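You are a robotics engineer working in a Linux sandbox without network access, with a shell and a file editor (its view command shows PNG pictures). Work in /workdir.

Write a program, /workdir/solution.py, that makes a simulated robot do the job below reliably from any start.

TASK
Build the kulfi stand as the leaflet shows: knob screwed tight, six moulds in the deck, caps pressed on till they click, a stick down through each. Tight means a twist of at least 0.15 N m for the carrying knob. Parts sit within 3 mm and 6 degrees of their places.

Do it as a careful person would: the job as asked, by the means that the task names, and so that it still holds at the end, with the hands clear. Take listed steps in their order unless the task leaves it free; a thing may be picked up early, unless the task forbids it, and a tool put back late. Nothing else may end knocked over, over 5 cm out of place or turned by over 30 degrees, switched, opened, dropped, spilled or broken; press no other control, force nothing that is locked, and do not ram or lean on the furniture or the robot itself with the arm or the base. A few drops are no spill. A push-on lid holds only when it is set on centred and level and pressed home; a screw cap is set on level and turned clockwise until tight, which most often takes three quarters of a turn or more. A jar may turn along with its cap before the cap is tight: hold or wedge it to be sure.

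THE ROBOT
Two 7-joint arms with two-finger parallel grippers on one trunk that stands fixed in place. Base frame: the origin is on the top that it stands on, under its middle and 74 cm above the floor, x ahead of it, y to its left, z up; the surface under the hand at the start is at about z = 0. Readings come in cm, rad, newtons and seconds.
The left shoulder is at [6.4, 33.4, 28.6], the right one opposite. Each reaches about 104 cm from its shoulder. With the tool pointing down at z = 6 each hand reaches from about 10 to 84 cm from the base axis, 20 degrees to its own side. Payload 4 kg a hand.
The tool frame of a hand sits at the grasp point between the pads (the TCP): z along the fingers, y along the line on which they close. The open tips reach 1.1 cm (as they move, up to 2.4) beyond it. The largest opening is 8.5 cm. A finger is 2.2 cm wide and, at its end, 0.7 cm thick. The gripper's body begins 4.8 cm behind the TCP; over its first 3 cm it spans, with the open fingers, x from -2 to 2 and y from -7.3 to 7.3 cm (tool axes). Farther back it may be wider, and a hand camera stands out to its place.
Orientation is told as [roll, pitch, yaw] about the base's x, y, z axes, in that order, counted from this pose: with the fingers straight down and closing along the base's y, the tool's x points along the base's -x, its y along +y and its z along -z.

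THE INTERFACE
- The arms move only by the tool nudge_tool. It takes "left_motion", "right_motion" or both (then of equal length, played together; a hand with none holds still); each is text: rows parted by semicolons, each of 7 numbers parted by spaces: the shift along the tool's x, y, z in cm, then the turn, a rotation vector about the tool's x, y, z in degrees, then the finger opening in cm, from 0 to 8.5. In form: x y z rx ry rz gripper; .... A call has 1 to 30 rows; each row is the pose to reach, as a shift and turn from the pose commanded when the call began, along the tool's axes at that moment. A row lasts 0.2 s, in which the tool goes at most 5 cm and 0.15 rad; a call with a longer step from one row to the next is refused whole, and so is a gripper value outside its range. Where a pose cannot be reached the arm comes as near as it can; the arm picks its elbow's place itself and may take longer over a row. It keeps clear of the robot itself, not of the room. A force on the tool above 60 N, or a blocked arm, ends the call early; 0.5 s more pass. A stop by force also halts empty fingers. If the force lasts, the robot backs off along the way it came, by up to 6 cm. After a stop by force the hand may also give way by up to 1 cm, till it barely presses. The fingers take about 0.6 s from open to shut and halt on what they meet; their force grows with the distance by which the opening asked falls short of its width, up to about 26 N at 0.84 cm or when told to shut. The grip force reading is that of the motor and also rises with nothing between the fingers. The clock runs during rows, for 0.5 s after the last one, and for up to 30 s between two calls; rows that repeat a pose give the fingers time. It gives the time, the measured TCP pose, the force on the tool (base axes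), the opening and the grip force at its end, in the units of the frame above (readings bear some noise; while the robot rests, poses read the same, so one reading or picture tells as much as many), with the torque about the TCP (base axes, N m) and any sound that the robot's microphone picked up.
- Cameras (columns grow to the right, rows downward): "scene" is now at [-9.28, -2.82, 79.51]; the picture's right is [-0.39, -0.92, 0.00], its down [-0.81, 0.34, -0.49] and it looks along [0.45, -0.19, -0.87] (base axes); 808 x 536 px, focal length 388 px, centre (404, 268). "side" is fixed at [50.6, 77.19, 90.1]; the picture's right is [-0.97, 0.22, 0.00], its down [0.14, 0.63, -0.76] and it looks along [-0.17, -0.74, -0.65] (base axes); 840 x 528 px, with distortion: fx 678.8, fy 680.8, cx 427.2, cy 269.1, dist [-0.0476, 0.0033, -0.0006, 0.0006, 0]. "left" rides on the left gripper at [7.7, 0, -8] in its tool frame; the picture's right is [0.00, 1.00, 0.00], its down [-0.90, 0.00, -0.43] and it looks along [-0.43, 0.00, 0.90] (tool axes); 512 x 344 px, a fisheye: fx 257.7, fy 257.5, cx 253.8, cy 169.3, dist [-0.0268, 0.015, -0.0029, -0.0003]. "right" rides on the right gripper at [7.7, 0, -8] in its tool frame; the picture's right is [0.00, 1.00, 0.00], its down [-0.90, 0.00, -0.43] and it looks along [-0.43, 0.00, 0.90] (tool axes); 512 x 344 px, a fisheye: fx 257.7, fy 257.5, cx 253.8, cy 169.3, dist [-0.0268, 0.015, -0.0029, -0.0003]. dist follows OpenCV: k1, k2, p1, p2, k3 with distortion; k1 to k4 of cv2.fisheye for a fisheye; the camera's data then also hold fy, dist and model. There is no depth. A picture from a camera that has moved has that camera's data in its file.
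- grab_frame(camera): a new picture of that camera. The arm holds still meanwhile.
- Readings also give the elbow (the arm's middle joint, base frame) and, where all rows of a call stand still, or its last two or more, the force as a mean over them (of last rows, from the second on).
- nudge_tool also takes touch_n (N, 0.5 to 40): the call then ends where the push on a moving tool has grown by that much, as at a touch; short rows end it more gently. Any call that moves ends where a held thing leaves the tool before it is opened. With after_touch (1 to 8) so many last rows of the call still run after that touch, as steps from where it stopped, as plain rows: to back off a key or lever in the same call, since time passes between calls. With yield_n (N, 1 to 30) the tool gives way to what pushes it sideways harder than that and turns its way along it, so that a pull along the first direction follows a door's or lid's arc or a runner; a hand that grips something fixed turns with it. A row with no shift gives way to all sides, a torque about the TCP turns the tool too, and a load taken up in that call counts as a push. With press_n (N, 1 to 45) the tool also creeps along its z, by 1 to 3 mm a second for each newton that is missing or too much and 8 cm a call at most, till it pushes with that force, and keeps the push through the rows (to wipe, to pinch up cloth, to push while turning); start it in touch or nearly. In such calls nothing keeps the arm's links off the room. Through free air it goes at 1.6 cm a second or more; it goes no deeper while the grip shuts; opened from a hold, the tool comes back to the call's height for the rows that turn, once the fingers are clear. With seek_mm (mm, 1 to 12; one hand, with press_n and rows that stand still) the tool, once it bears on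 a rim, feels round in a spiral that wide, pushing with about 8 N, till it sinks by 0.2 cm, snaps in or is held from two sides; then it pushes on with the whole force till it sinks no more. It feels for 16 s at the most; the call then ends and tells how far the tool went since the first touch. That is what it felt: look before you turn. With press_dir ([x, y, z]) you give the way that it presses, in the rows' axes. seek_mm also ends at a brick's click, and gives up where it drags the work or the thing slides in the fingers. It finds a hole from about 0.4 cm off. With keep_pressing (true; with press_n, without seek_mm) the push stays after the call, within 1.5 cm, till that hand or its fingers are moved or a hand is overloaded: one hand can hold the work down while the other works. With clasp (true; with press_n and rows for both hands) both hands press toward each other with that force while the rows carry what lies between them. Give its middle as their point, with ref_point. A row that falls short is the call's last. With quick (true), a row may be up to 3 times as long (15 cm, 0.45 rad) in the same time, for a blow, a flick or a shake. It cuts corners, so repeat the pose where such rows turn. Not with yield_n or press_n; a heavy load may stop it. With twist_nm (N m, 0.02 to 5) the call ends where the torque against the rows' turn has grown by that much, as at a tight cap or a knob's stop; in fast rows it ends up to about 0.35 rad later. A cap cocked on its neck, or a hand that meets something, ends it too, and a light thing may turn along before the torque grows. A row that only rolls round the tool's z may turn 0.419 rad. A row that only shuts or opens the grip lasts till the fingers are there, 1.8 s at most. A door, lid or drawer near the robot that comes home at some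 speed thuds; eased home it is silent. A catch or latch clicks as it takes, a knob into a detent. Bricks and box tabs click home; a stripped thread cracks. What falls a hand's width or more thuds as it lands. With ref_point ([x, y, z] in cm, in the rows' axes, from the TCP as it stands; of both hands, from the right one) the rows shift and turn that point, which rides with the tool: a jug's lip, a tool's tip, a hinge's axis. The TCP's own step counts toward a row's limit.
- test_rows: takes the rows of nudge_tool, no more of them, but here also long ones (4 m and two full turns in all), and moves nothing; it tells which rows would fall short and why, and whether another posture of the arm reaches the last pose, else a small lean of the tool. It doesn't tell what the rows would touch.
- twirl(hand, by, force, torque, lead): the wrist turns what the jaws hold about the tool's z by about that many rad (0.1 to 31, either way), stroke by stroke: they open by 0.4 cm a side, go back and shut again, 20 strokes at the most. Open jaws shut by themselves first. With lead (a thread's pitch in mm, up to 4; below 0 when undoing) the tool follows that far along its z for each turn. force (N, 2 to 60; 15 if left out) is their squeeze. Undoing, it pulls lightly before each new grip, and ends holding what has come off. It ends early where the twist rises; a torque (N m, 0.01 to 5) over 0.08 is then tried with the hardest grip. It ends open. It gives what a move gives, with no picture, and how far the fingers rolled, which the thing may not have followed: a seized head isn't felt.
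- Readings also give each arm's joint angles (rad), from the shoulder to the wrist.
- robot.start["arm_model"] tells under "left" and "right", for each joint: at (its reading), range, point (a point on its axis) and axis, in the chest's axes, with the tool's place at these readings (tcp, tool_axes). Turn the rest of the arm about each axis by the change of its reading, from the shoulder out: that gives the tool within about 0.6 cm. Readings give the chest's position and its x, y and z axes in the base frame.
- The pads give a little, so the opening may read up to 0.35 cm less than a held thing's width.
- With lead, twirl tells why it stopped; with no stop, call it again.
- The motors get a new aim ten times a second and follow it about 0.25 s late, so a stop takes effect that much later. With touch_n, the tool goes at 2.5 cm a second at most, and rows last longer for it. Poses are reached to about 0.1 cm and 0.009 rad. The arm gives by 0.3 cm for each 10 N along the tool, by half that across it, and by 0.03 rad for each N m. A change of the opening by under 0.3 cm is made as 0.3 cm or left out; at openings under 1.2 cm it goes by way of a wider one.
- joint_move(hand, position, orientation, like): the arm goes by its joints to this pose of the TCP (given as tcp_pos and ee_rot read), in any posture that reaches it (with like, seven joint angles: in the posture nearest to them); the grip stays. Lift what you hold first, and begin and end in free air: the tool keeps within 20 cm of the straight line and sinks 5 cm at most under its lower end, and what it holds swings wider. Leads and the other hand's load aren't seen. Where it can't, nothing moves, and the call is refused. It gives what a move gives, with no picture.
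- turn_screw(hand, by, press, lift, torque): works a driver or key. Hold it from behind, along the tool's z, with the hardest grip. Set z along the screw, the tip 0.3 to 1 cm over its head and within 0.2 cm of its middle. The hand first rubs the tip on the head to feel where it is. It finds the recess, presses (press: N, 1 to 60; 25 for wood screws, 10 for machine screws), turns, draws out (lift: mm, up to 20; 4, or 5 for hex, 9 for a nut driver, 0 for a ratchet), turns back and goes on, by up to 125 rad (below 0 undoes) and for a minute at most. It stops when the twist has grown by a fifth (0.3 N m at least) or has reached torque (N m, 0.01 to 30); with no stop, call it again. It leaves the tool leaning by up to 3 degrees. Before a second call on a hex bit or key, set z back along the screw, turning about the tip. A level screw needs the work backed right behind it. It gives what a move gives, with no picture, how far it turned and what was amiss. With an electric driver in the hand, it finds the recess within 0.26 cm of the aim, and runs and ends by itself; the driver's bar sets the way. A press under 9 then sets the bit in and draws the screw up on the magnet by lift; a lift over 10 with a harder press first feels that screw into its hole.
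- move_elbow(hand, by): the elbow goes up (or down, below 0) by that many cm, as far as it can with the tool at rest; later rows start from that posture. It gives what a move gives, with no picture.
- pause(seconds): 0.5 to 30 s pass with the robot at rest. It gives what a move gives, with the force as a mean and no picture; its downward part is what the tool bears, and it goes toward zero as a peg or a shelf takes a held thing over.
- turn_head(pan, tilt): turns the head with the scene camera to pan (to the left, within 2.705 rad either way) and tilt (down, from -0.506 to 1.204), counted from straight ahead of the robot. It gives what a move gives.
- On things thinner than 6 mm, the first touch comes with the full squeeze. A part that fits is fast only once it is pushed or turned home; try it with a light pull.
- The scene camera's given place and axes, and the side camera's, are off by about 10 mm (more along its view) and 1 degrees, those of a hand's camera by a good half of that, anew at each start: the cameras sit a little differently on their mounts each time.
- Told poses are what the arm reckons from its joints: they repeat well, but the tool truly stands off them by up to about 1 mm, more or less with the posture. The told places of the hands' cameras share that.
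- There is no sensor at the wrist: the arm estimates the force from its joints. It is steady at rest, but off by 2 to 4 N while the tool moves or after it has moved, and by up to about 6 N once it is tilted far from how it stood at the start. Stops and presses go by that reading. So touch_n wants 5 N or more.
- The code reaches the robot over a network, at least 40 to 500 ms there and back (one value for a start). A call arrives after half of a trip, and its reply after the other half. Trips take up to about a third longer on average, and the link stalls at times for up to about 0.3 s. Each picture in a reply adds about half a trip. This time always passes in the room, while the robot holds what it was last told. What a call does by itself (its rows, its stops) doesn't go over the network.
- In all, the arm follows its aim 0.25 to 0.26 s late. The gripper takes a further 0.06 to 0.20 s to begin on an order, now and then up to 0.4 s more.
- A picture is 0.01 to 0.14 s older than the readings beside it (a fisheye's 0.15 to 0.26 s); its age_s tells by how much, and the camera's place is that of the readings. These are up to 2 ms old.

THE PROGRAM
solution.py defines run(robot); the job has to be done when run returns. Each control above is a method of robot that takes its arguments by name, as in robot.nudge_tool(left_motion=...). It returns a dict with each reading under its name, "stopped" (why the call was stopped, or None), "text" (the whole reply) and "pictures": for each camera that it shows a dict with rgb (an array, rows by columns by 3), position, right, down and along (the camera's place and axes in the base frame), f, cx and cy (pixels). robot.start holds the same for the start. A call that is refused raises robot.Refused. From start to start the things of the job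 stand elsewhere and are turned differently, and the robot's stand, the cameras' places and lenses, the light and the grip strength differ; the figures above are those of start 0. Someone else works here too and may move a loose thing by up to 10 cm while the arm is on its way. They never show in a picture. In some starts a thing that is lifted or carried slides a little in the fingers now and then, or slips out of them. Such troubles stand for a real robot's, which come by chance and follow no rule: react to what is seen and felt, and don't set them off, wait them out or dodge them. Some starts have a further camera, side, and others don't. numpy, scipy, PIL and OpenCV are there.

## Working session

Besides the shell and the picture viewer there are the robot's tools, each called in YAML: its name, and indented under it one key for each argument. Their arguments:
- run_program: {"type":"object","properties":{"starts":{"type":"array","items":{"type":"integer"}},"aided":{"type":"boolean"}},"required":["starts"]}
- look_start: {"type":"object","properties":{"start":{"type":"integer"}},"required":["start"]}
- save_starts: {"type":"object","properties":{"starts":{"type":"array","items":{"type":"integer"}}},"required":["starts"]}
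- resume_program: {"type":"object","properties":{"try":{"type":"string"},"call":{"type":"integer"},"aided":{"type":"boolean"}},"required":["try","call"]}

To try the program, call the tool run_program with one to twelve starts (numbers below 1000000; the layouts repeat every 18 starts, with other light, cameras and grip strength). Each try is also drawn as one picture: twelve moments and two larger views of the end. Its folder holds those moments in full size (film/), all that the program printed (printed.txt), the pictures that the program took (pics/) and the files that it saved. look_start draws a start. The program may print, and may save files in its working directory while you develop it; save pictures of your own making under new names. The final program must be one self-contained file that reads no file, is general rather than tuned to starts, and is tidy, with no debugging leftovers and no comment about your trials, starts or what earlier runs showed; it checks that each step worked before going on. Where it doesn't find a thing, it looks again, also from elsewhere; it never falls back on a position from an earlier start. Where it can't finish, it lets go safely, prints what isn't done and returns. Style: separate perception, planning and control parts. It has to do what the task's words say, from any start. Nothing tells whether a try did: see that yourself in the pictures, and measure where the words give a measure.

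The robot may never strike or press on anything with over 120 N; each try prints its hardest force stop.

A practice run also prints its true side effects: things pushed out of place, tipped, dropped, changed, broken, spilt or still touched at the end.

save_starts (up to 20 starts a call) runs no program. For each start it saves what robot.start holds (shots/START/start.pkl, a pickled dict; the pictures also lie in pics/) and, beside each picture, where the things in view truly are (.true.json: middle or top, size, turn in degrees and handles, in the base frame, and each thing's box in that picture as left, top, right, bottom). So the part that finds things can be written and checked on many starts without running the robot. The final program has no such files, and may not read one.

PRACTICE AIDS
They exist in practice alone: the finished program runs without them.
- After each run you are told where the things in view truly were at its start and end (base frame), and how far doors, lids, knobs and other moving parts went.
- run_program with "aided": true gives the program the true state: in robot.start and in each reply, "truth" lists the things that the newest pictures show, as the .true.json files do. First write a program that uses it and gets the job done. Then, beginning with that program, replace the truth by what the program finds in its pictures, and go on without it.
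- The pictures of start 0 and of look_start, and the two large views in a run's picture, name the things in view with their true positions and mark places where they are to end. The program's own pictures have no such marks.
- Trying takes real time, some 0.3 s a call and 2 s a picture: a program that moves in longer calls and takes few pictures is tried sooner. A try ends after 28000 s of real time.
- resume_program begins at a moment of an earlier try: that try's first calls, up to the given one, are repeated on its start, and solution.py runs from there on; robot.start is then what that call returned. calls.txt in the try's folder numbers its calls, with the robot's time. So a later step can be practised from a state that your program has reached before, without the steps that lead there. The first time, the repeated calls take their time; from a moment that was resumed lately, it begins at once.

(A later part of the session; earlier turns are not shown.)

```bash
cd /workdir; cat src/a_head.py src/e_plan.py
```

```text
"""Builds the kulfi stand: deck, knob, six moulds, six caps, six sticks.

Lengths are in cm, angles in rad, forces in N; places are in the base frame.
The file has four parts: perception, planning, control, and the job that joins them.
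"""
from contextlib import suppress
from dataclasses import dataclass, field, replace
from functools import cache
from itertools import chain, islice, product

import cv2
import numpy as np
from scipy.ndimage import distance_transform_edt, map_coordinates, maximum_filter
from scipy.optimize import least_squares
from scipy.spatial.transform import Rotation

UP = np.array([0.0, 0.0, 1.0])
HANDS = ("right", "left")


# ======================================================================================
# The parts and the hand
# ======================================================================================

@dataclass(frozen=True)
class Kind:
    """A kind of part. Heights count from its foot."""
    name: str
    count: int
    radius: float          # its outline is a drum of this radius ...
    low: float             # ... from this height ...
    high: float            # ... to this one
    tiers: tuple           # (radius, top) of the drums that it fills
    width: float = 0.0     # across the place where it is gripped
    grip: float = 0.0      # height of the TCP when it is gripped
    opening: float = 0.0   # of the fingers round it
    taper: float = 0.0     # by which the radius of the first drum shrinks toward the foot

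    @property
    def height(self):
        return max(top for _, top in self.tiers)

    @property
    def length(self):
        """Of the first drum."""
        return self.tiers[0][1]

    def radius_at(self, height):
        return self.tiers[0][0] - self.taper * (1 - height / self.length)


BASE = Kind("base", 1, 9.2, 0.0, 0.6, ((9.2, 0.6), (1.1, 8.8)))
DECK = Kind("deck", 1, 9.2, 0.0, 0.3, ((9.2, 0.3), (1.15, 2.2)), 2.27, 2.9, 4.5)
KNOB = Kind("knob", 1, 1.45, 0.3, 2.65, ((1.5, 2.8),), 3.0, 3.1, 4.8)
MOULD = Kind("mould", 6, 2.15, 8.5, 8.5, ((2.2, 8.5),), 4.3, 8.7, 6.0, taper=0.93)
CAP = Kind("cap", 6, 2.47, 0.0, 1.0, ((2.5, 1.0), (0.8, 2.0)), 1.57, 3.55, 3.6)
BLOCK = Kind("block", 1, 8.1, 0.0, 4.0, ((8.1, 4.0),))
STICK = Kind("stick", 6, 0.3, 0.0, 13.5, ((0.3, 13.5),), 0.58, 13.2, 2.4)

HOLE_RADIUS, HOLE_RING = 1.925, 6.58
BLOCK_HALF = np.array([4.0, 7.0])
BLOCK_HOLES = np.array(list(product((-2.0, 2.0), (-4.5, 0.0, 4.5))))
STICK_FOOT, STICK_TOP = 0.6, 14.1

# Height of a part's foot where it first meets the stand, and where it is home.
ENTRY = {DECK: 8.8, KNOB: 8.8, MOULD: 5.7, CAP: 9.0, STICK: 10.3}
HOME = {DECK: 5.4, KNOB: 7.6, MOULD: 0.6, CAP: 8.3, STICK: 1.0}
TIGHT = 0.15

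# The robot's pedestals and mast as upright drums: x, y, radius, top.
MAST = (-0.5, 0.0)
TRUNK = np.array([(6.0, -33.0, 5.0, 40.0), (6.0, 33.0, 5.0, 40.0), (*MAST, 4.5, 80.0)])


class Trouble(Exception):
    """A step has not worked and may be tried again."""


class Hopeless(Exception):
    """The job can't go on."""


def wrap(angle, period=2 * np.pi):
    return (angle + period / 2) % period - period / 2


def unit(angle):
    return np.stack([np.cos(angle), np.sin(angle)], axis=-1)


def normed(vectors):
    return vectors / (np.linalg.norm(vectors, axis=-1, keepdims=True) + 1e-12)


def turned(points, angle):
    """Points of the plane, turned about the origin."""
    c, s = np.cos(angle), np.sin(angle)
    return np.asarray(points, float) @ np.array([[c, s], [-s, c]])


def at_height(xy, z):
    xy = np.asarray(xy, float)
    return np.concatenate([xy, np.broadcast_to(z, xy.shape[:-1])[..., None]], axis=-1)


def distance(a, b):
    return float(np.linalg.norm(np.asarray(a)[:2] - np.asarray(b)[:2]))


def hole_offsets(yaw):
    return HOLE_RING * unit(yaw + np.arange(6) * np.pi / 3)


def tip_reach(opening):
    """How far the fingertips stand beyond the TCP."""
    return 2.4 - 5.7 * (1 - np.cos(np.arcsin((opening / 2 - 0.62) / 5.7)))


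def finger_boxes(opening):
    """Boxes (low corner, high corner, tool frame) round the pads and links of both fingers."""
    inner, tip = opening / 2, tip_reach(opening)
    one = [((-1.1, inner, tip - 2.0), (1.1, inner + 0.8, tip)),
           ((-1.1, inner, tip - 3.8), (1.1, inner + 1.5, tip - 2.0)),
           ((-2.0, inner, tip - 6.0), (2.0, inner + 3.1, tip - 3.8)),
           ((-2.0, 0.0, -9.0), (2.0, 6.2 + opening / 7.7, tip - 6.0))]
    other = [((a[0], -b[1], a[2]), (b[0], -a[1], b[2])) for a, b in one]
    return one + other


def box_points(box, spacing):
    axes = [np.linspace(a, b, int(np.ceil((b - a) / spacing)) + 1) for a, b in zip(*box)]
    return np.array(list(product(*axes)))


@dataclass
class Pose:
    """Place of the TCP and the tool's axes as columns."""
    pos: np.ndarray
    axes: np.ndarray

    @staticmethod
    def pointing(pos, heading, lean=0.0):
        """Fingers down with the camera's side toward heading, then leant toward that side."""
        turn = Rotation.from_euler("ZXY", [heading, np.pi, lean])
        return Pose(np.array(pos, float), turn.as_matrix())

    @property
    def heading(self):
        return float(np.arctan2(self.axes[0, 1], -self.axes[1, 1]))

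    @property
    def lean(self):
        return float(np.arctan2(self.axes[2, 0], -self.axes[2, 2]))

    def shifted(self, by):
        return Pose(self.pos + by, self.axes)

    def levelled(self):
        return Pose.pointing(self.pos, self.heading)

    def raised(self, by):
        return self.shifted(by * UP)

    def turn_to(self, other):
        """The rotation vector, about the own axes, that leads to another pose."""
        return Rotation.from_matrix(self.axes.T @ other.axes).as_rotvec()

    def toward(self, other, share):
        turn = Rotation.from_rotvec(share * self.turn_to(other)).as_matrix()
        return Pose(self.pos + share * (other.pos - self.pos), self.axes @ turn)

    def line_to(self, other, step=4.0):
        """Evenly spaced poses up to another one, each within a row's reach of the last."""
        steps = max(np.linalg.norm(other.pos - self.pos) / step, np.linalg.norm(self.turn_to(other)) / 0.13)
        count = max(int(np.ceil(steps)), 1)
        return [self.toward(other, k / count) for k in range(1, count + 1)]

    def at(self, xy=None, z=None):
        xy = self.pos[:2] if xy is None else xy
        return Pose(at_height(xy, self.pos[2] if z is None else z), self.axes)

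    def place(self, points):
        return self.pos + np.asarray(points) @ self.axes.T

    def local(self, points):
        return (np.asarray(points) - self.pos) @ self.axes



# ======================================================================================
# Planning
# ======================================================================================

SHOULDERS = {"right": np.array([6.0, -33.0, 28.58]), "left": np.array([6.0, 33.0, 28.58])}
INWARD = {"right": 1.0, "left": -1.0}
UPPER_ARM, FOREARM, HAND_LENGTH = 42.08, 31.43, 30.95
JOINT_LIMITS = np.array([2.6, 2.1, 3.0, 2.5, 2.6, 1.98, 2.8])

# The camera, the gripper's body and the wrist as balls: x, y, z in the tool frame and radius.
HAND_BALLS = np.array([(7.7, -1.0, -9.3, 2.7), (7.7, 1.0, -9.3, 2.7), (4.5, 0.0, -9.8, 3.0),
                       *((0.0, 0.0, z, 4.3) for z in (-11.0, -14.0, -17.0, -20.0)),
                       *((0.0, 0.0, z, 5.5) for z in (-24.0, -27.5, -31.0))])

# Poses round a shoulder: azimuth toward the other arm, radius, height, twist of the hand.
PARK = {"right": (-1.15, 35, 34, 0.0), "left": (-0.4, 35, 35, 0.0)}
HUBS = ((0.4, 40, 32, 0.0), (-0.5, 40, 32, 0.0))
SURVEYS = (
    (("left", ((0.0, 40, 32, 0.0), (0.3, 32, 26, -1.4), (0.7, 48, 32, 0.0), (0.8, 36, 26, 1.4), (1.05, 32, 30, 0.0))),
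     ("right", ((-1.3, 36, 34, 0.0), (-0.73, 48, 32, 0.0), (-0.6, 36, 26, 1.4), (-0.1, 44, 32, 0.0),
                (0.15, 32, 26, -1.4), (0.6, 48, 32, 0.0), (0.75, 36, 26, 1.4), (1.0, 32, 30, 0.0)))),
    (("left", ((-0.2, 34, 28, -1.0), (0.2, 46, 30, 0.8), (0.6, 30, 28, 0.6), (1.0, 42, 28, -0.9))),
     ("right", ((-1.1, 46, 30, -0.8), (-1.0, 28, 28, 0.0), (-0.45, 50, 30, -1.4), (-0.3, 28, 28, 0.0),
                (0.3, 44, 30, 1.0), (0.5, 28, 28, -0.3), (1.0, 42, 28, -0.9)))),
)


def joint_angles(hand, pose):
    """The arm's posture with the elbow straight over the line from shoulder to wrist."""
    wrist = pose.pos - HAND_LENGTH * pose.axes[:, 2] - SHOULDERS[hand]
    swing = np.arctan2(wrist[1], wrist[0])
    elbow = np.arccos(np.clip((wrist @ wrist - UPPER_ARM ** 2 - FOREARM ** 2) / (2 * UPPER_ARM * FOREARM), -1, 1))
    lift = np.arctan2(np.hypot(*wrist[:2]), wrist[2]) \
        - np.arctan2(FOREARM * np.sin(elbow), UPPER_ARM + FOREARM * np.cos(elbow))
    rest = Rotation.from_euler("ZY", [swing, lift + elbow]).as_matrix().T @ pose.axes @ np.diag([-1, -1, 1])
    roll = np.arctan2(rest[1, 2], rest[0, 2])
    rest = Rotation.from_euler("Z", -roll).as_matrix() @ rest
    bend, spin = np.arctan2(rest[0, 2], rest[2, 2]), np.arctan2(rest[1, 0], rest[1, 1])
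    side = INWARD[hand]
    return np.array([side * swing, lift, 0.0, elbow, -side * roll, bend, -side * spin])


def reaches(hand, pose):
    """Whether the joints allow a pose, with the arm clear of the mast and of the other shoulder.

    The wrist has to be wound the same way as the hand is twisted, and can't bend sideways if it is nearly straight.
    An upper arm that stands straight up lets the elbow swing away under a leaning hand.
    """
    angles = _, lift, _, elbow, roll, bend, spin = joint_angles(hand, pose)
    shoulder, twist = SHOULDERS[hand][:2], to_polar(hand, pose)[3]
    arm = np.linspace(shoulder, (pose.pos - HAND_LENGTH * pose.axes[:, 2])[:2], 20)
    return elbow > 0.35 and np.all(abs(angles) < JOINT_LIMITS) and abs(roll + spin - INWARD[hand] * twist) < np.pi \
        and (bend > 0.25 or abs(roll) < 0.6) and (lift > 0.12 or abs(pose.lean) < 0.8) \
        and np.linalg.norm(arm - MAST, axis=1).min() > 10.5 and distance(arm[-1], shoulder * [1, -1]) > 16.0


def azimuth(hand, xy):
    return float(np.arctan2(*(xy[:2] - SHOULDERS[hand][:2])[::-1]))


def to_polar(hand, pose):
    """Azimuth, radius, height, twist and lean of a pose round a shoulder."""
    swing = azimuth(hand, pose.pos)
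    return np.array([swing, distance(pose.pos, SHOULDERS[hand]), pose.pos[2], wrap(pose.heading - swing), pose.lean])


def from_polar(hand, polar):
    swing, radius, z, twist, lean = polar
    return Pose.pointing(at_height(SHOULDERS[hand][:2] + radius * unit(swing), z), swing + twist, lean)


def station(hand, swing, radius, z, twist):
    return from_polar(hand, (INWARD[hand] * swing, radius, z, INWARD[hand] * twist, 0.0))


def arc(hand, start, goal, bulge=0.0):
    """Poses from start to goal that swing round the shoulder, so the arm keeps its posture."""
    a, b = to_polar(hand, start), to_polar(hand, goal)
    swing, radius, z, twist, lean = b - a
    length = np.linalg.norm([swing * (max(a[1], b[1]) + bulge), abs(radius) + np.pi * bulge, z])
    count = int(max(length / 4.0, np.hypot(swing + twist, lean) / 0.13, abs(swing) / 0.13)) + 1
    return [from_polar(hand, a + (b - a) * share + [0, bulge * np.sin(np.pi * share), 0, 0, 0])
            for share in np.arange(1, count + 1) / count]


def as_balls(points):
    return np.column_stack([points, np.zeros(len(points))])


@cache
def hand_balls(opening):
    """Points all over the fingers, closest together at their tips, and balls for the rest of the hand."""
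    fingers = np.vstack([box_points(box, 0.8 + 0.1 * abs(box[0][2])) for box in finger_boxes(opening)])
    return np.vstack([as_balls(fingers), HAND_BALLS])


@dataclass
class Grip:
    """How a part sits in the hand: its foot and its axis in the tool frame."""
    kind: Kind
    foot: np.ndarray
    axis: np.ndarray
    width: float
    yaw: float

    @staticmethod
    def on(thing, pose, width):
        return Grip(thing.kind, pose.local(thing.point(0.0)), thing.axis @ pose.axes, width, thing.yaw - pose.heading)

    @staticmethod
    def usual(kind, lean=0.0):
        """The grip on an upright part. A leaning hand takes it near the lower corner of its pads."""
        tip, aside = tip_reach(kind.width), 0.7 if lean else 0.0
        pose = Pose.pointing((kind.grip - tip + (1.1 - aside) * abs(np.sin(lean))) * UP, 0.0, lean)
        return Grip.on(Thing(kind, np.zeros(2)), pose.shifted(-pose.axes @ [aside, 0.0, tip]), kind.width)

    def shut(self):
        """The grip once the pads have brought the part into line between them."""
        return replace(self, foot=self.foot * [1, 0, 1], axis=normed(self.axis * [1, 0, 1]))

    @property
    def opening(self):
        return round(max(self.kind.opening, self.width + 1.7), 1)

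    @property
    def lean(self):
        """The hand's lean at which the part is upright."""
        return float(np.arctan2(self.axis[0], -self.axis[2]))

    def lean_for(self, tilt):
        """The least lean of the hand that gives the part a tilt."""
        return min(wrap(self.lean + tilt), wrap(self.lean - tilt), key=abs)

    def part(self, pose=Pose(np.zeros(3), np.eye(3))):
        foot = pose.place(self.foot)
        return Thing(self.kind, foot[:2], pose.heading + self.yaw, foot[2], axis=pose.axes @ self.axis)

    def anchor(self, lean):
        """The point of the tool frame that lies under the part's middle, level with its lowest point."""
        pose = Pose.pointing(np.zeros(3), 0.0, lean)
        part = self.part(pose)
        return pose.local(at_height(part.middle[:2], part.hull()[:, 2].min()))

    def balls(self):
        return np.vstack([hand_balls(round(self.width, 1)), as_balls(self.part().hull())])

    def pinches(self):
        """Whether the part would be in the way of the open hand."""
        hull = self.part().hull()
        return any(((hull > low) & (hull < high)).all(axis=1).any() for low, high in finger_boxes(self.opening))


class Obstacles:
    """The known parts and the trunk as upright bodies, whatever isn't bare table as a steep hill, and a wall behind."""

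    SLOPE, HILL_TOP = 2.5, 28.0

    def __init__(self, scene, ignored=()):
        self.ground = scene.ground
        self.drums = np.vstack([TRUNK] + [t.drums() for t in scene.things if t not in ignored and t.kind is not BLOCK])
        self.blocks = scene.loose(BLOCK)

    def gaps(self, pose, balls):
        """The least distance from some balls to the table, the hills, the wall and each body near them."""
        points, radii = pose.place(balls[:, :3]), balls[:, 3]
        low, high = points.min(axis=0)[:2], points.max(axis=0)[:2]
        outside = np.maximum(low - self.drums[:, :2], self.drums[:, :2] - high).max(axis=1)
        drums = self.drums[outside - self.drums[:, 2] < 8.0]
        aside = np.linalg.norm(points[:, None, :2] - drums[:, :2], axis=2) - drums[:, 2]
        aside = np.column_stack([aside, *(block.gap_to(points[:, :2]) - 0.1 for block in self.blocks)])
        above = points[:, 2:] - np.append(drums[:, 3], [BLOCK.height] * len(self.blocks))
< truncated lines 361-464 >
...     for down in islice(self.stopovers(thing, grasp, site), 1):
                        cost = self.DETOUR + grasp.cost + down.cost + toll(hand, thing.xy)
                        plans.append(Transfer(cost, thing, grasp, down))
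        return cheapest(plans)

    def stopovers(self, thing, grasp, site, lean=None):
        """Poses that set a grasped thing down on a bare spot from which it can be brought to the site, best first."""
        hand, kind, upright = grasp.hand, thing.kind, lean is None
        placers = self.placers(kind, site) or [hand]
        placer = min(placers, key=lambda other: distance(site, SHOULDERS[other]) + 10 * (other != hand))
        spots = self.scene.ground.xy[::3, ::3].reshape(-1, 2)
        room = np.min([self.scene.ground.room_at(spots) - 2] +
                      [t.gap_to(spots) for t in self.scene.things if t is not thing], axis=0)
        room -= kind.radius if upright else max(kind.radius, kind.length / 2)
        cost = 0.03 * (np.linalg.norm(spots - thing.xy, axis=1) + np.linalg.norm(spots - site, axis=1)) \
            + 0.3 * np.maximum(7 - room, 0) ** 2
        spans = {other: np.linalg.norm(spots - SHOULDERS[other][:2], axis=1) for other in HANDS}
        usable = np.flatnonzero((room > 2.0) & (abs(spans[placer] - 43) < 14) & (spans[hand] < 60))
        twist = to_polar(hand, grasp.pose)[3]
        for i in sorted(usable, key=lambda i: cost[i])[:25]:
            down = self.hold(hand, grasp.grip, spots[i], 0.0 if upright else 0.5, lean, twist, ignored=[thing])
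            if down and self.hold(placer, Grip.usual(kind), spots[i], 0.0, ignored=[thing]) \
                    and self.route(hand, grasp.pose.raised(3.0), down.pose.raised(3.0), grasp.grip.balls(), [thing]):
                yield down

    def route(self, hand, start, goal, balls, ignored=()):
        """Up, round the shoulder and down again, as low as leaves room for the hand's balls; or None."""
        obstacles = Obstacles(self.scene, ignored)
        best, best_gap = None, 0.0
        levelling = (False, True) if max(abs(start.lean), abs(goal.lean)) > 0.1 else (False,)
        heights = np.arange(min(start.pos[2], goal.pos[2]), 44.0, 1.5)
        for level, bulge, cruise in product(levelling, (0.0, 5.0, 10.0), heights):
            rise, fall = (pose.at(z=max(pose.pos[2], cruise)) for pose in (start, goal))
            across = arc(hand, rise.levelled(), fall.levelled(), bulge) if level else arc(hand, rise, fall, bulge)
            if level:
                across = rise.line_to(rise.levelled()) + across + fall.levelled().line_to(fall)
            gap = 2.5
            for pose in [rise] + across:
                gap = min(gap, obstacles.gaps(pose, balls).min())
                if gap <= best_gap:
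                    break
            if gap > best_gap and all(self.allows(hand, pose) for pose in across[2:]):
                best, best_gap = start.line_to(rise) + across + fall.line_to(goal, 3.0), gap + 0.3
            if best_gap > 2.5:
                break
        return best

    def way(self, hand, start, goal, balls):
        """The route to a goal or, if there is none, two routes that meet out in the open; or None."""
        if direct := self.route(hand, start, goal, balls):
            return direct
        for hub in (station(hand, *place) for place in HUBS):
            legs = self.route(hand, start, hub, balls), self.route(hand, hub, goal, balls)
            if all(legs):
                return legs[0] + legs[1]
        return None

    def lookout(self, hand, xy, z, twist, back=0.0):
        """The pose over a place, or back from it on the camera's side, if that is in reach and has room."""
        heading = azimuth(hand, xy) + twist
        pose = Pose.pointing(at_height(xy + back * unit(heading), z), heading)
        return pose if self.allows(hand, pose) and Obstacles(self.scene).gaps(pose, hand_balls(8.5)).min() > 1.5 else None

    def lookouts(self, hand, xy, spots):
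        return list(filter(None, (self.lookout(hand, xy, *spot) for spot in spots)))

    def round_trip(self, hand, xy):
        """Poses from which the camera sees a place from all sides."""
        sides = [self.lookouts(hand, xy, [(z, twist, back) for back in (9.0, 3.0, -5.0) for z in (20.0, 26.0, 32.0)])[:1]
                 for twist in (-2.3, -1.15, 0.0, 1.15, 2.3)]
        return [pose for side in sides for pose in side]


class Rescuer:
    """Plans how to get a fallen part upright again."""

    HEIGHTS = {KNOB: (1.55,), MOULD: (5.0, 6.5, 3.0), CAP: (0.5, 1.6), STICK: (12.4, 11.2, 13.0, 9.0, 6.8)}
    RESTING = {KNOB: np.pi / 2, MOULD: 1.46, CAP: np.pi, STICK: np.pi / 2}
    BITES = (1.3, 0.8, 0.45, 0.22)
    LEANS = (0.0, 0.25, -0.25, 0.5, -0.5, 0.75)
    TOPPLES = 1.05   # a cap that is let go with less tilt than this falls upright

    def __init__(self, planner):
        self.planner, self.scene = planner, planner.scene
        self.failed = []

    @staticmethod
    def fingertips_at(point, heading, lean, opening):
        """The pose that has the fingertips at a point, or the pads' lower corner if the hand leans."""
        pose, corner = Pose.pointing(point, heading, lean), 1.1 * abs(np.sin(lean))
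        return pose.shifted((corner - tip_reach(opening)) * pose.axes[:, 2] + corner * (1 + np.cos(lean)) * UP)

    def grasps(self, thing, ignored=()):
        """The ways to grip a fallen part across its axis, easiest first."""
        kind, grasps = thing.kind, []
        obstacles = Obstacles(self.scene, [thing, *ignored])
        tip = thing.point(kind.length)
        ends = [thing, Thing(kind, tip[:2], foot=tip[2], axis=-thing.axis)] if kind is STICK else [thing]
        headings = np.arctan2(thing.axis[1], thing.axis[0]) + np.arange(16) * np.pi / 8
        headings = headings[abs(unit(headings + np.pi / 2) @ thing.axis[:2]) < 0.25]
        leans = (*self.LEANS, 1.25) if kind is CAP else self.LEANS
        for part, height, heading, lean in product(ends, self.HEIGHTS[kind], headings, leans):
            width = 2 * (kind.radius_at(height) if height < kind.length else kind.tiers[-1][0])
            touching = self.fingertips_at(part.point(height), heading, lean, width)
            hands = [hand for hand in HANDS if self.planner.can_work(hand, touching)]
            for bite in self.BITES if hands else ():
                pose = touching.raised(-bite)
                grip = Grip.on(part, pose, width)
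                cost = obstacles.crowding(pose, grip.opening, 0.02)
                if cost < np.inf and not grip.pinches():
                    cost = 0.3 * cost + 3 * abs(lean) - 2 * bite + 0.5 * self.HEIGHTS[kind].index(height)
                    way = self.way_out(part, pose)
                    if all(obstacles.crowding(step, round(width, 1), 0.02) < np.inf for step in way):
                        grasps += [Choice(cost + self.toll(hand, pose), hand, pose, grip.shut(), way[-1] if way else None)
                                   for hand in hands if all(self.planner.can_work(hand, step) for step in way[-1:])]
                    break
        return sorted(grasps, key=lambda grasp: grasp.cost + 2 * abs(grasp.grip.lean))

    def toll(self, hand, pose):
        """A cost for stretching, and for doing again what has failed."""
        return 0.03 * distance(pose.pos, SHOULDERS[hand]) + 4 * sum(choice.is_like(hand, pose, 0.4) for choice in self.failed)

    def way_out(self, part, pose):
        """Poses that draw a part, gripped at a pose, level from under the stand's overhangs; none if it lies free."""
        roofs = [t for t in self.scene.things if t.built and t.kind in (DECK, MOULD, CAP)]
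        hull, way = part.hull(), []
        if part.kind is STICK:
            outward = normed(part.axis * (1 - UP))
        else:
            outward = normed(at_height(part.middle[:2] - roofs[0].xy, 0.0)) if roofs else UP
        while any(((np.linalg.norm(hull[:, :2] - t.xy, axis=1) < t.kind.radius + 0.2 * bool(way))
                   & (hull[:, 2] < t.top[2] - 1.0)).any() for t in roofs) and len(way) < 16:
            hull = hull + 1.5 * outward
            way.append(pose.shifted(1.5 * (len(way) + 1) * outward + 0.3 * UP))
        return way

    def righting(self, thing, grasps, site):
        """A grasp with which a stick can go straight into its cap, or another part be stood on the table."""
        tried = set()
        for grasp in grasps:
            hand, grip = grasp.hand, grasp.grip
            lean = float(np.clip(grip.lean, -0.85, 1.65))
            if thing.kind is STICK:
                home = self.planner.hold(hand, grip, site, HOME[STICK], ignored=[thing])
                if home and home.pose.place([0, 0, 2.0])[2] > ENTRY[STICK] + 1.4 and self.planner.route(
                        hand, grasp.pose.raised(3.0), home.pose.raised(16.5), grip.balls(), [thing]):
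                    return Transfer(grasp.cost, thing, grasp)
            elif abs(grip.lean - lean) < (self.TOPPLES if thing.kind is CAP else 0.01) and (hand, round(lean, 1)) not in tried:
                tried.add((hand, round(lean, 1)))
                for down in self.planner.stopovers(thing, grasp, site, None if lean == grip.lean else lean):
                    return Transfer(grasp.cost, thing, grasp, down)
        return None

    def layings(self, thing, grasp, site):
        """Poses that put a grasped part on the table without righting it."""
        lean = grasp.grip.lean_for(self.RESTING.get(thing.kind, 0.0))
        yield from self.planner.stopovers(thing, grasp, site, float(np.clip(lean, -0.6, 1.0)))

    def plan(self, thing, site):
        """Rights the part if that can be done from where it lies; if not, lays it where it can. None if neither works."""
        grasps = self.grasps(thing)
        if plan := self.righting(thing, grasps, site):
            return plan
        for grasp in sorted(grasps, key=lambda grasp: grasp.cost)[:3]:
            for down in islice(self.layings(thing, grasp, site), 0, None, 3):
                laid = grasp.grip.part(down.pose.raised(-0.5))
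                if self.righting(laid, self.grasps(laid, [thing]), site):
                    return Transfer(grasp.cost, thing, grasp, down)
        return None

    def openness(self, thing, others):
        """How freely a fallen part lies: the room round the best place to grip it, less what it runs into."""
        def room_at(points):
            gaps = [t.gap_to(points) for t in others] + [np.linalg.norm(points - drum[:2], axis=1) - drum[2] for drum in TRUNK]
            return np.min([self.scene.ground.room_at(points), *gaps], axis=0)

        places = thing.point(np.array([1.0, 12.5] if thing.kind is STICK else [0.6 * thing.kind.length]))[:, :2]
        spans = np.linalg.norm(places[:, None] - [shoulder[:2] for shoulder in SHOULDERS.values()], axis=2)
        stretch = np.maximum(abs(spans - 38) - 18, 0).min(axis=1)
        return (np.minimum(room_at(places), 10.0) - stretch).max() + 3 * min(room_at(thing.hull()[:, :2]).min() - 0.3, 0.0)

    @staticmethod
    def pushed(thing, height, shift):
        """Where a part ends that is pushed at some height of its axis; off its middle, it turns as it slides."""
        length, across = thing.kind.length, normed(np.cross(UP, thing.axis))
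        lever, sideways = height - length / 2, (shift @ across) * across
        share = 1 / (lever ** 2 + length ** 2 / 12)
        return stray(thing.kind, thing.middle + shift - lever ** 2 * share * sideways, normed(thing.axis + lever * share * sideways))

    def strokes(self, thing):
        """Ways to shift a part: the height on its axis that is touched, the shift, and whether it is dragged.

        A part on its side would roll under the fingertips, so it is only dragged lengthwise.
        """
        length, along = thing.kind.length, np.arctan2(thing.axis[1], thing.axis[0])
        if abs(thing.axis[2]) > 0.9:
            ways = list(product([length / 2], np.arange(16) * np.pi / 8, (False, True)))
        else:
            ways = [(0.0, 0.0, False), (length, np.pi, False), (0.7, np.pi, True), (length - 0.7, 0.0, True)]
            shares = (0.12, 0.5, 0.88) if length > 5.0 else (0.5,)
            ways += product(length * np.array(shares), np.pi / 2 * np.array([-1.3, -1, -0.7, 0.7, 1, 1.3]), [False])
        return [(height, at_height(far * unit(along + turn), 0.0), drag) for (height, turn, drag), far in product(ways, (3.5, 7.0, 10.0))
                if thing.point(height)[2] < thing.kind.radius + 1.5 and (far < 10.0 or turn % np.pi == 0)]

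    def push(self, thing):
        """A stroke that brings a fallen part farther out into the open, or None."""
        others, strokes = [t for t in self.scene.things if t is not thing], self.strokes(thing)
        now = self.openness(thing, others)
        gains = [self.openness(self.pushed(thing, height, shift), others) - now for height, shift, _ in strokes]
        pushes = (self.stroke(thing, *strokes[i]) for i in np.argsort(gains)[::-1] if gains[i] > 0.8)
        return next(filter(None, pushes), None)

    def beginnings(self, thing, height, way, drag):
        """Poses from which to make a stroke, each with how far it stands back from the part."""
        contact, kind = thing.point(height), thing.kind
        turns = np.arctan2(way[1], way[0]) + np.arange(0, 32, 1 if drag else 2) * np.pi / 16
        if drag:
            contact[2] = thing.hull()[:, 2].max() if abs(thing.axis[2]) > 0.9 else contact[2] + kind.radius_at(height)
            for lean, heading in product(self.LEANS[:3], turns):
                pose = Pose.pointing(contact, heading, lean)
                if lean == 0 or abs(pose.axes[:, 1] @ thing.axis) < 0.95:
                    yield pose.shifted(pose.axes @ [1.1 * np.sign(lean), 0.0, -tip_reach(0.0)]), 0.0
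        else:
            behind = at_height(contact[:2], 0.15) - (0.9 + kind.radius_at(height) * (0 < height < kind.length)) * way
            for lean, back, heading in product(self.LEANS, (0.4, 1.0, 2.2), turns):
                yield self.fingertips_at(behind - back * way, heading, lean, 0.0), back

    def stroke(self, thing, height, shift, drag):
        """How to make a stroke, if there is room for a hand at its start and along its way; else None."""
        beside = Obstacles(self.scene, [thing])
        first = beside if drag else Obstacles(self.scene)
        for start, back in self.beginnings(thing, height, normed(shift), drag):
            whole = shift + back * normed(shift)
            if first.crowding(start, 0.0, -0.1) < np.inf and \
                    all(beside.crowding(start.shifted(share * whole), 0.0, -0.1) < np.inf for share in (1.0, 0.5, 0.25, 0.75)):
                for hand in sorted(HANDS, key=lambda hand: distance(start.pos, SHOULDERS[hand])):
                    if self.planner.can_work(hand, start) and self.planner.can_work(hand, start.shifted(whole)):
                        return Push(thing, Choice(0.0, hand, start, None), whole, drag)
        return None
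```

```bash
cd /workdir; sed -n 168,282p src/e_plan.py
```

```text
        low, high = points.min(axis=0)[:2], points.max(axis=0)[:2]
        outside = np.maximum(low - self.drums[:, :2], self.drums[:, :2] - high).max(axis=1)
        drums = self.drums[outside - self.drums[:, 2] < 8.0]
        aside = np.linalg.norm(points[:, None, :2] - drums[:, :2], axis=2) - drums[:, 2]
        aside = np.column_stack([aside, *(block.gap_to(points[:, :2]) - 0.1 for block in self.blocks)])
        above = points[:, 2:] - np.append(drums[:, 3], [BLOCK.height] * len(self.blocks))
        to_bodies = np.hypot(np.maximum(aside, 0), np.maximum(above, 0)) + np.minimum(np.maximum(aside, above), 0)
        to_slope = (self.SLOPE * self.ground.room_at(points[:, :2]) + points[:, 2]) / np.hypot(self.SLOPE, 1)
        to_hills, to_wall = np.maximum(to_slope, points[:, 2] - self.HILL_TOP), self.ground.far_edge - 2.0 - points[:, 0]
        return (np.column_stack([points[:, 2], to_hills, to_wall, to_bodies]) - radii[:, None]).min(axis=0)

    def crowding(self, pose, opening, least=0.3):
        """A cost for how near the open hand comes to things; infinite if it is nearer than least."""
        to_table, to_hills, *others = self.gaps(pose, hand_balls(opening))
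        if min(to_table, to_hills + 1.3, *others) < least:
            return np.inf
        return (np.maximum(2.5 - np.array([to_hills, *others]), 0) ** 2).sum()


@dataclass
class Choice:
    cost: float
    hand: str
    pose: Pose
    grip: Grip
    clear: Pose = None   # where to draw the part before it is lifted

    def is_like(self, hand, pose, angle):
        return self.hand == hand and distance(self.pose.pos, pose.pos) < 1.0 and np.linalg.norm(self.pose.turn_to(pose)) < angle


@dataclass
class Transfer:
    """How to fetch a part. With a stopover it is set down there to be gripped anew."""
    cost: float
    thing: Thing
    grasp: Choice
    stopover: Choice = None


@dataclass
class Push:
    """A level stroke of the shut fingertips: behind a part or, to drag it, on top of it."""
    thing: Thing
    start: Choice
    shift: np.ndarray
    drag: bool


def cheapest(options):
    return min(filter(None, options), key=lambda option: option.cost, default=None)


class Planner:
    LEANS = (-0.2, -0.35, -0.5, -0.65)
    DETOUR = 4.0

    def __init__(self, scene):
        self.scene = scene
        self.refused = []

    def allows(self, hand, pose):
        """Whether the arm reaches a pose with its wrist clear of the wall."""
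        return reaches(hand, pose) and pose.place([0, 0, -HAND_LENGTH])[0] < self.scene.ground.far_edge - 11.0

    def can_work(self, hand, pose, lift=12.0):
        """Whether a hand may go down to a pose and rise from it again."""
        return self.allows(hand, pose) and reaches(hand, pose.raised(lift)) \
            and not any(choice.is_like(hand, pose, 0.25) for choice in self.refused)

    def hold(self, hand, grip, xy, z, lean=None, twist=0.0, keen=False, ignored=()):
        """The roomiest pose that has a gripped part over xy with its lowest point at z, or None.

        Unless the hand's lean is given, the part is upright.
        """
        below = [t for t in self.scene.things if distance(t.xy, xy) < 1.0]
        obstacles = Obstacles(self.scene, [*below, *ignored])
        lean = grip.lean if lean is None else lean
        anchor, choices = grip.anchor(lean), []
        for turn in np.arange(-3.0, 3.1, 0.2):
            pose = Pose.pointing(at_height(xy, z), azimuth(hand, xy) + turn, lean)
            pose = pose.shifted(-pose.axes @ anchor)
            if self.can_work(hand, pose, 17.0 if grip.kind is STICK else 12.0):
                cost = obstacles.crowding(pose, grip.opening) + 0.1 * turn ** 2 + 3 * abs(lean)
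                choices.append(Choice(cost + (20 if keen else 0.15) * abs(turn - twist), hand, pose, grip))
        return cheapest(choice for choice in choices if choice.cost < np.inf)

    def placers(self, kind, site):
        return [hand for hand in HANDS if self.hold(hand, Grip.usual(kind), site, HOME[kind])]

    def transfer(self, things, site, hand_at_work):
        """The easiest way to bring one of some like, upright things to a site on the stand."""
        kind = things[0].kind
        placers = self.placers(kind, site)

        def toll(hand, *places):
            stretch = max(distance(xy, SHOULDERS[hand]) for xy in places)
            return max(stretch - 58, 0) + 3 * (hand != hand_at_work) + 2 * (hand != "right")

        plans = []
        for thing, hand in product(things, placers):
            grasp = self.hold(hand, Grip.usual(kind), thing.xy, thing.foot)
            if grasp:
                cost = grasp.cost + toll(hand, thing.xy, site) + 0.02 * distance(thing.xy, site)
                plans.append(Transfer(cost, thing, grasp))
        if kind not in (DECK, STICK) and all(plan.cost > self.DETOUR for plan in plans):
            for thing, hand in product(things, HANDS):
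                grasp = cheapest(self.hold(hand, Grip.usual(kind, lean), thing.xy, thing.foot) for lean in (0, *self.LEANS))
                if grasp and (grasp.pose.lean < -0.1 or hand not in placers or toll(hand, site) > 6):
                    for down in islice(self.stopovers(thing, grasp, site), 1):
                        cost = self.DETOUR + grasp.cost + down.cost + toll(hand, thing.xy)
                        plans.append(Transfer(cost, thing, grasp, down))
        return cheapest(plans)

    def stopovers(self, thing, grasp, site, lean=None):
```

```bash
cd /workdir; cat src/f_control.py
```

```text
# ======================================================================================
# Control
# ======================================================================================

POINTING_DOWN = np.diag([-1.0, 1.0, -1.0])


class Lost(Trouble):
    """A part is no longer where it should be; thing tells where it was last."""

    def __init__(self, thing, how):
        super().__init__(f"the {thing.kind.name} {how}")
        self.thing = thing


class Arm:
    """One arm: its last readings, the pose that it was last told, and its grip on what it holds."""

    def __init__(self, robot, hand):
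        self.robot, self.hand, self.eye = robot, hand, Eye()
        self.load, self.slid = None, False
        self.note(robot.start)
        self.aim, self.opening = self.pose, min(self.width, 8.5)

    def order(self, tool, **arguments):
        try:
            return getattr(self.robot, tool)(**arguments)
        except self.robot.Refused as refusal:
            raise Trouble(f"{tool} was refused: {refusal}") from refusal

    def note(self, reply):
        self.reply = reply
        turn = Rotation.from_euler("xyz", self.reading("ee_rot")).as_matrix()
        self.pose = Pose(self.reading("tcp_pos"), turn @ POINTING_DOWN)
        self.width = float(self.reading("width"))

    def reading(self, name):
        return np.array(self.reply[f"{self.hand}_{name}"], float)

    @property
    def foot(self):
        """Where the foot of the held part is."""
        return self.pose.place(self.load.foot)

    def carried(self):
        """The held part where it is now."""
        return self.load.part(self.pose)

    def balls(self):
        return self.load.balls() if self.load else hand_balls(self.opening)

    def rows(self, poses):
        rows = [(*self.aim.local(pose.pos), *np.degrees(self.aim.turn_to(pose)), self.opening) for pose in poses]
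        return {f"{self.hand}_motion": "; ".join(" ".join(f"{v:.4f}" for v in row) for row in rows)}

    def can_follow(self, poses):
        sparse = poses[::-(len(poses) // 24 + 1)][::-1]
        return "fall short" not in self.order("test_rows", **self.rows(sparse))["text"]

    def play(self, poses, **options):
        """One call of rows. Tells whether it was stopped."""
        self.note(self.order("nudge_tool", **self.rows(poses), **options))
        stopped = bool(self.reply["stopped"])
        close = np.linalg.norm(self.pose.pos - poses[-1].pos) < 0.2 \
            and np.linalg.norm(self.pose.turn_to(poses[-1])) < 0.02
        self.aim = poses[-1].toward(self.pose, 0.5) if close and not stopped else self.pose
        if self.load and self.width < 0.6 * self.load.width - 0.1:
            thing, self.load = self.carried(), None
            raise Lost(thing, "has slipped out of the fingers")
        return stopped

    def follow(self, poses):
        """Goes through free air and comes to rest. Under a leaning hand the elbow drifts, so it is lifted on the way."""
        poses = poses + poses[-1:]
        length = 8 if max(abs(pose.lean) for pose in poses) > 0.4 else 20
        for chunk in np.array_split(np.arange(len(poses)), -(-len(poses) // length)):
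            stopped = self.play([poses[i] for i in chunk])
            if stopped or np.linalg.norm(self.pose.pos - poses[chunk[-1]].pos) > 1.0:
                raise Trouble(f"the {self.hand} hand didn't get where it was sent")
            self.lift_elbow(8.0)

    def go(self, pose, step=3.0):
        self.follow(self.aim.line_to(pose, step))

    def rise(self, by):
        self.play(self.aim.line_to(self.aim.raised(by), 2.0))

    def straighten(self):
        """Rises, then goes by the joints to a high pose in the posture that the planner reckons with."""
        self.rise(max(36.0 - self.pose.pos[2], 0.5))
        for pose in (station(self.hand, *place) for place in (PARK[self.hand], *HUBS[::-1])):
            orientation = Rotation.from_matrix(pose.axes @ POINTING_DOWN).as_euler("xyz")
            with suppress(Trouble):
                self.note(self.order("joint_move", hand=self.hand, position=pose.pos.tolist(), orientation=orientation.tolist(),
                                     like=joint_angles(self.hand, pose).tolist()))
                self.aim = self.pose
                return
        raise Trouble(f"the {self.hand} arm can't get into its working posture")

    def is_twisted(self):
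        """Whether the arm has got into another posture than the planner reckons with."""
        return abs(self.reading("joint angles") - joint_angles(self.hand, self.pose)).max() > 2.0

    def lift_elbow(self, tolerance=1.5):
        """Brings the elbow back over the line from shoulder to wrist if it has swung aside."""
        sag = SHOULDERS[self.hand][2] + UPPER_ARM * np.cos(joint_angles(self.hand, self.pose)[1]) - self.reading("elbow")[2]
        if sag > tolerance:
            self.note(self.order("move_elbow", hand=self.hand, by=float(sag)))
            self.aim = self.pose

    def centre(self, xy, tolerance):
        """Shifts sideways till the held part is over xy."""
        for _ in range(3):
            error = xy - self.foot[:2]
            if np.linalg.norm(error) < tolerance:
                break
            self.play(self.aim.line_to(self.aim.shifted([*error, 0.0])))

    def slide(self, shift, force=9.0):
        """Shifts gently. Tells whether it has met something."""
        return self.play(self.aim.line_to(self.aim.shifted(shift), max(0.3, np.linalg.norm(shift) / 28)), touch_n=force)

    def lower(self, by, force=6.0):
        return self.slide(-by * UP, force)

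    def press(self, force):
        """Pushes down and eases off again. Tells whether a snap was heard."""
        at_rest = self.reading("force")[2]
        self.play([self.aim] * 8, press_n=force)
        heard = any(word in self.reply["text"].partition("heard")[2] for word in ("snap", "click"))
        for _ in range(3):
            push = self.reading("force")[2] - at_rest
            if push > 1.0:
                self.play([self.aim.raised(min(0.03 * push + 0.05, 1.0))] * 2)
        return heard

    def roll(self, angle, sink, step, **options):
        """Turns about the tool's axis, going down by sink meanwhile. Tells how far it has turned."""
        start = self.aim
        count = int(np.ceil(abs(angle) / step))
        poses = [Pose(start.place([0, 0, sink * share]), start.axes @ Rotation.from_rotvec([0, 0, angle * share]).as_matrix())
                 for share in np.arange(1, count + 1) / count]
        if not self.play(poses, **options):
            return angle
        return angle / 2 + wrap(start.turn_to(self.pose)[2] - angle / 2)

    def set_fingers(self, opening):
        self.opening = opening
        self.play([self.aim] * 2)

    def seize(self, thing, width, slack=0.3):
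        """Shuts the fingers on a thing. Tells whether they hold something of about that width."""
        self.set_fingers(0.0)
        if abs(self.width - width) > slack:
            return False
        self.load, self.slid = Grip.on(thing, self.pose, width).shut(), False
        return True

    def release(self):
        """Opens the fingers. Returns the part as it is left."""
        thing, opening, self.load = self.carried(), self.load.opening, None
        self.set_fingers(opening)
        return thing

    def look(self):
        """Takes a picture. A held part is measured in it and then left out of it."""
        picture = self.order("grab_frame", camera=self.hand)["pictures"][self.hand]
        view = View(picture, self.eye, self.pose, self.width)
        if self.load:
            held = self.carried()
            if held.kind is not STICK:
                fit = held.seen_in(view)
                self.slid = not fit or distance(fit.xy, held.xy) > 0.22
                if not self.slid:
                    held.take([fit])
                    self.load = Grip.on(held, self.pose, self.load.width)
            view.hide(held.hull())
        return view
```

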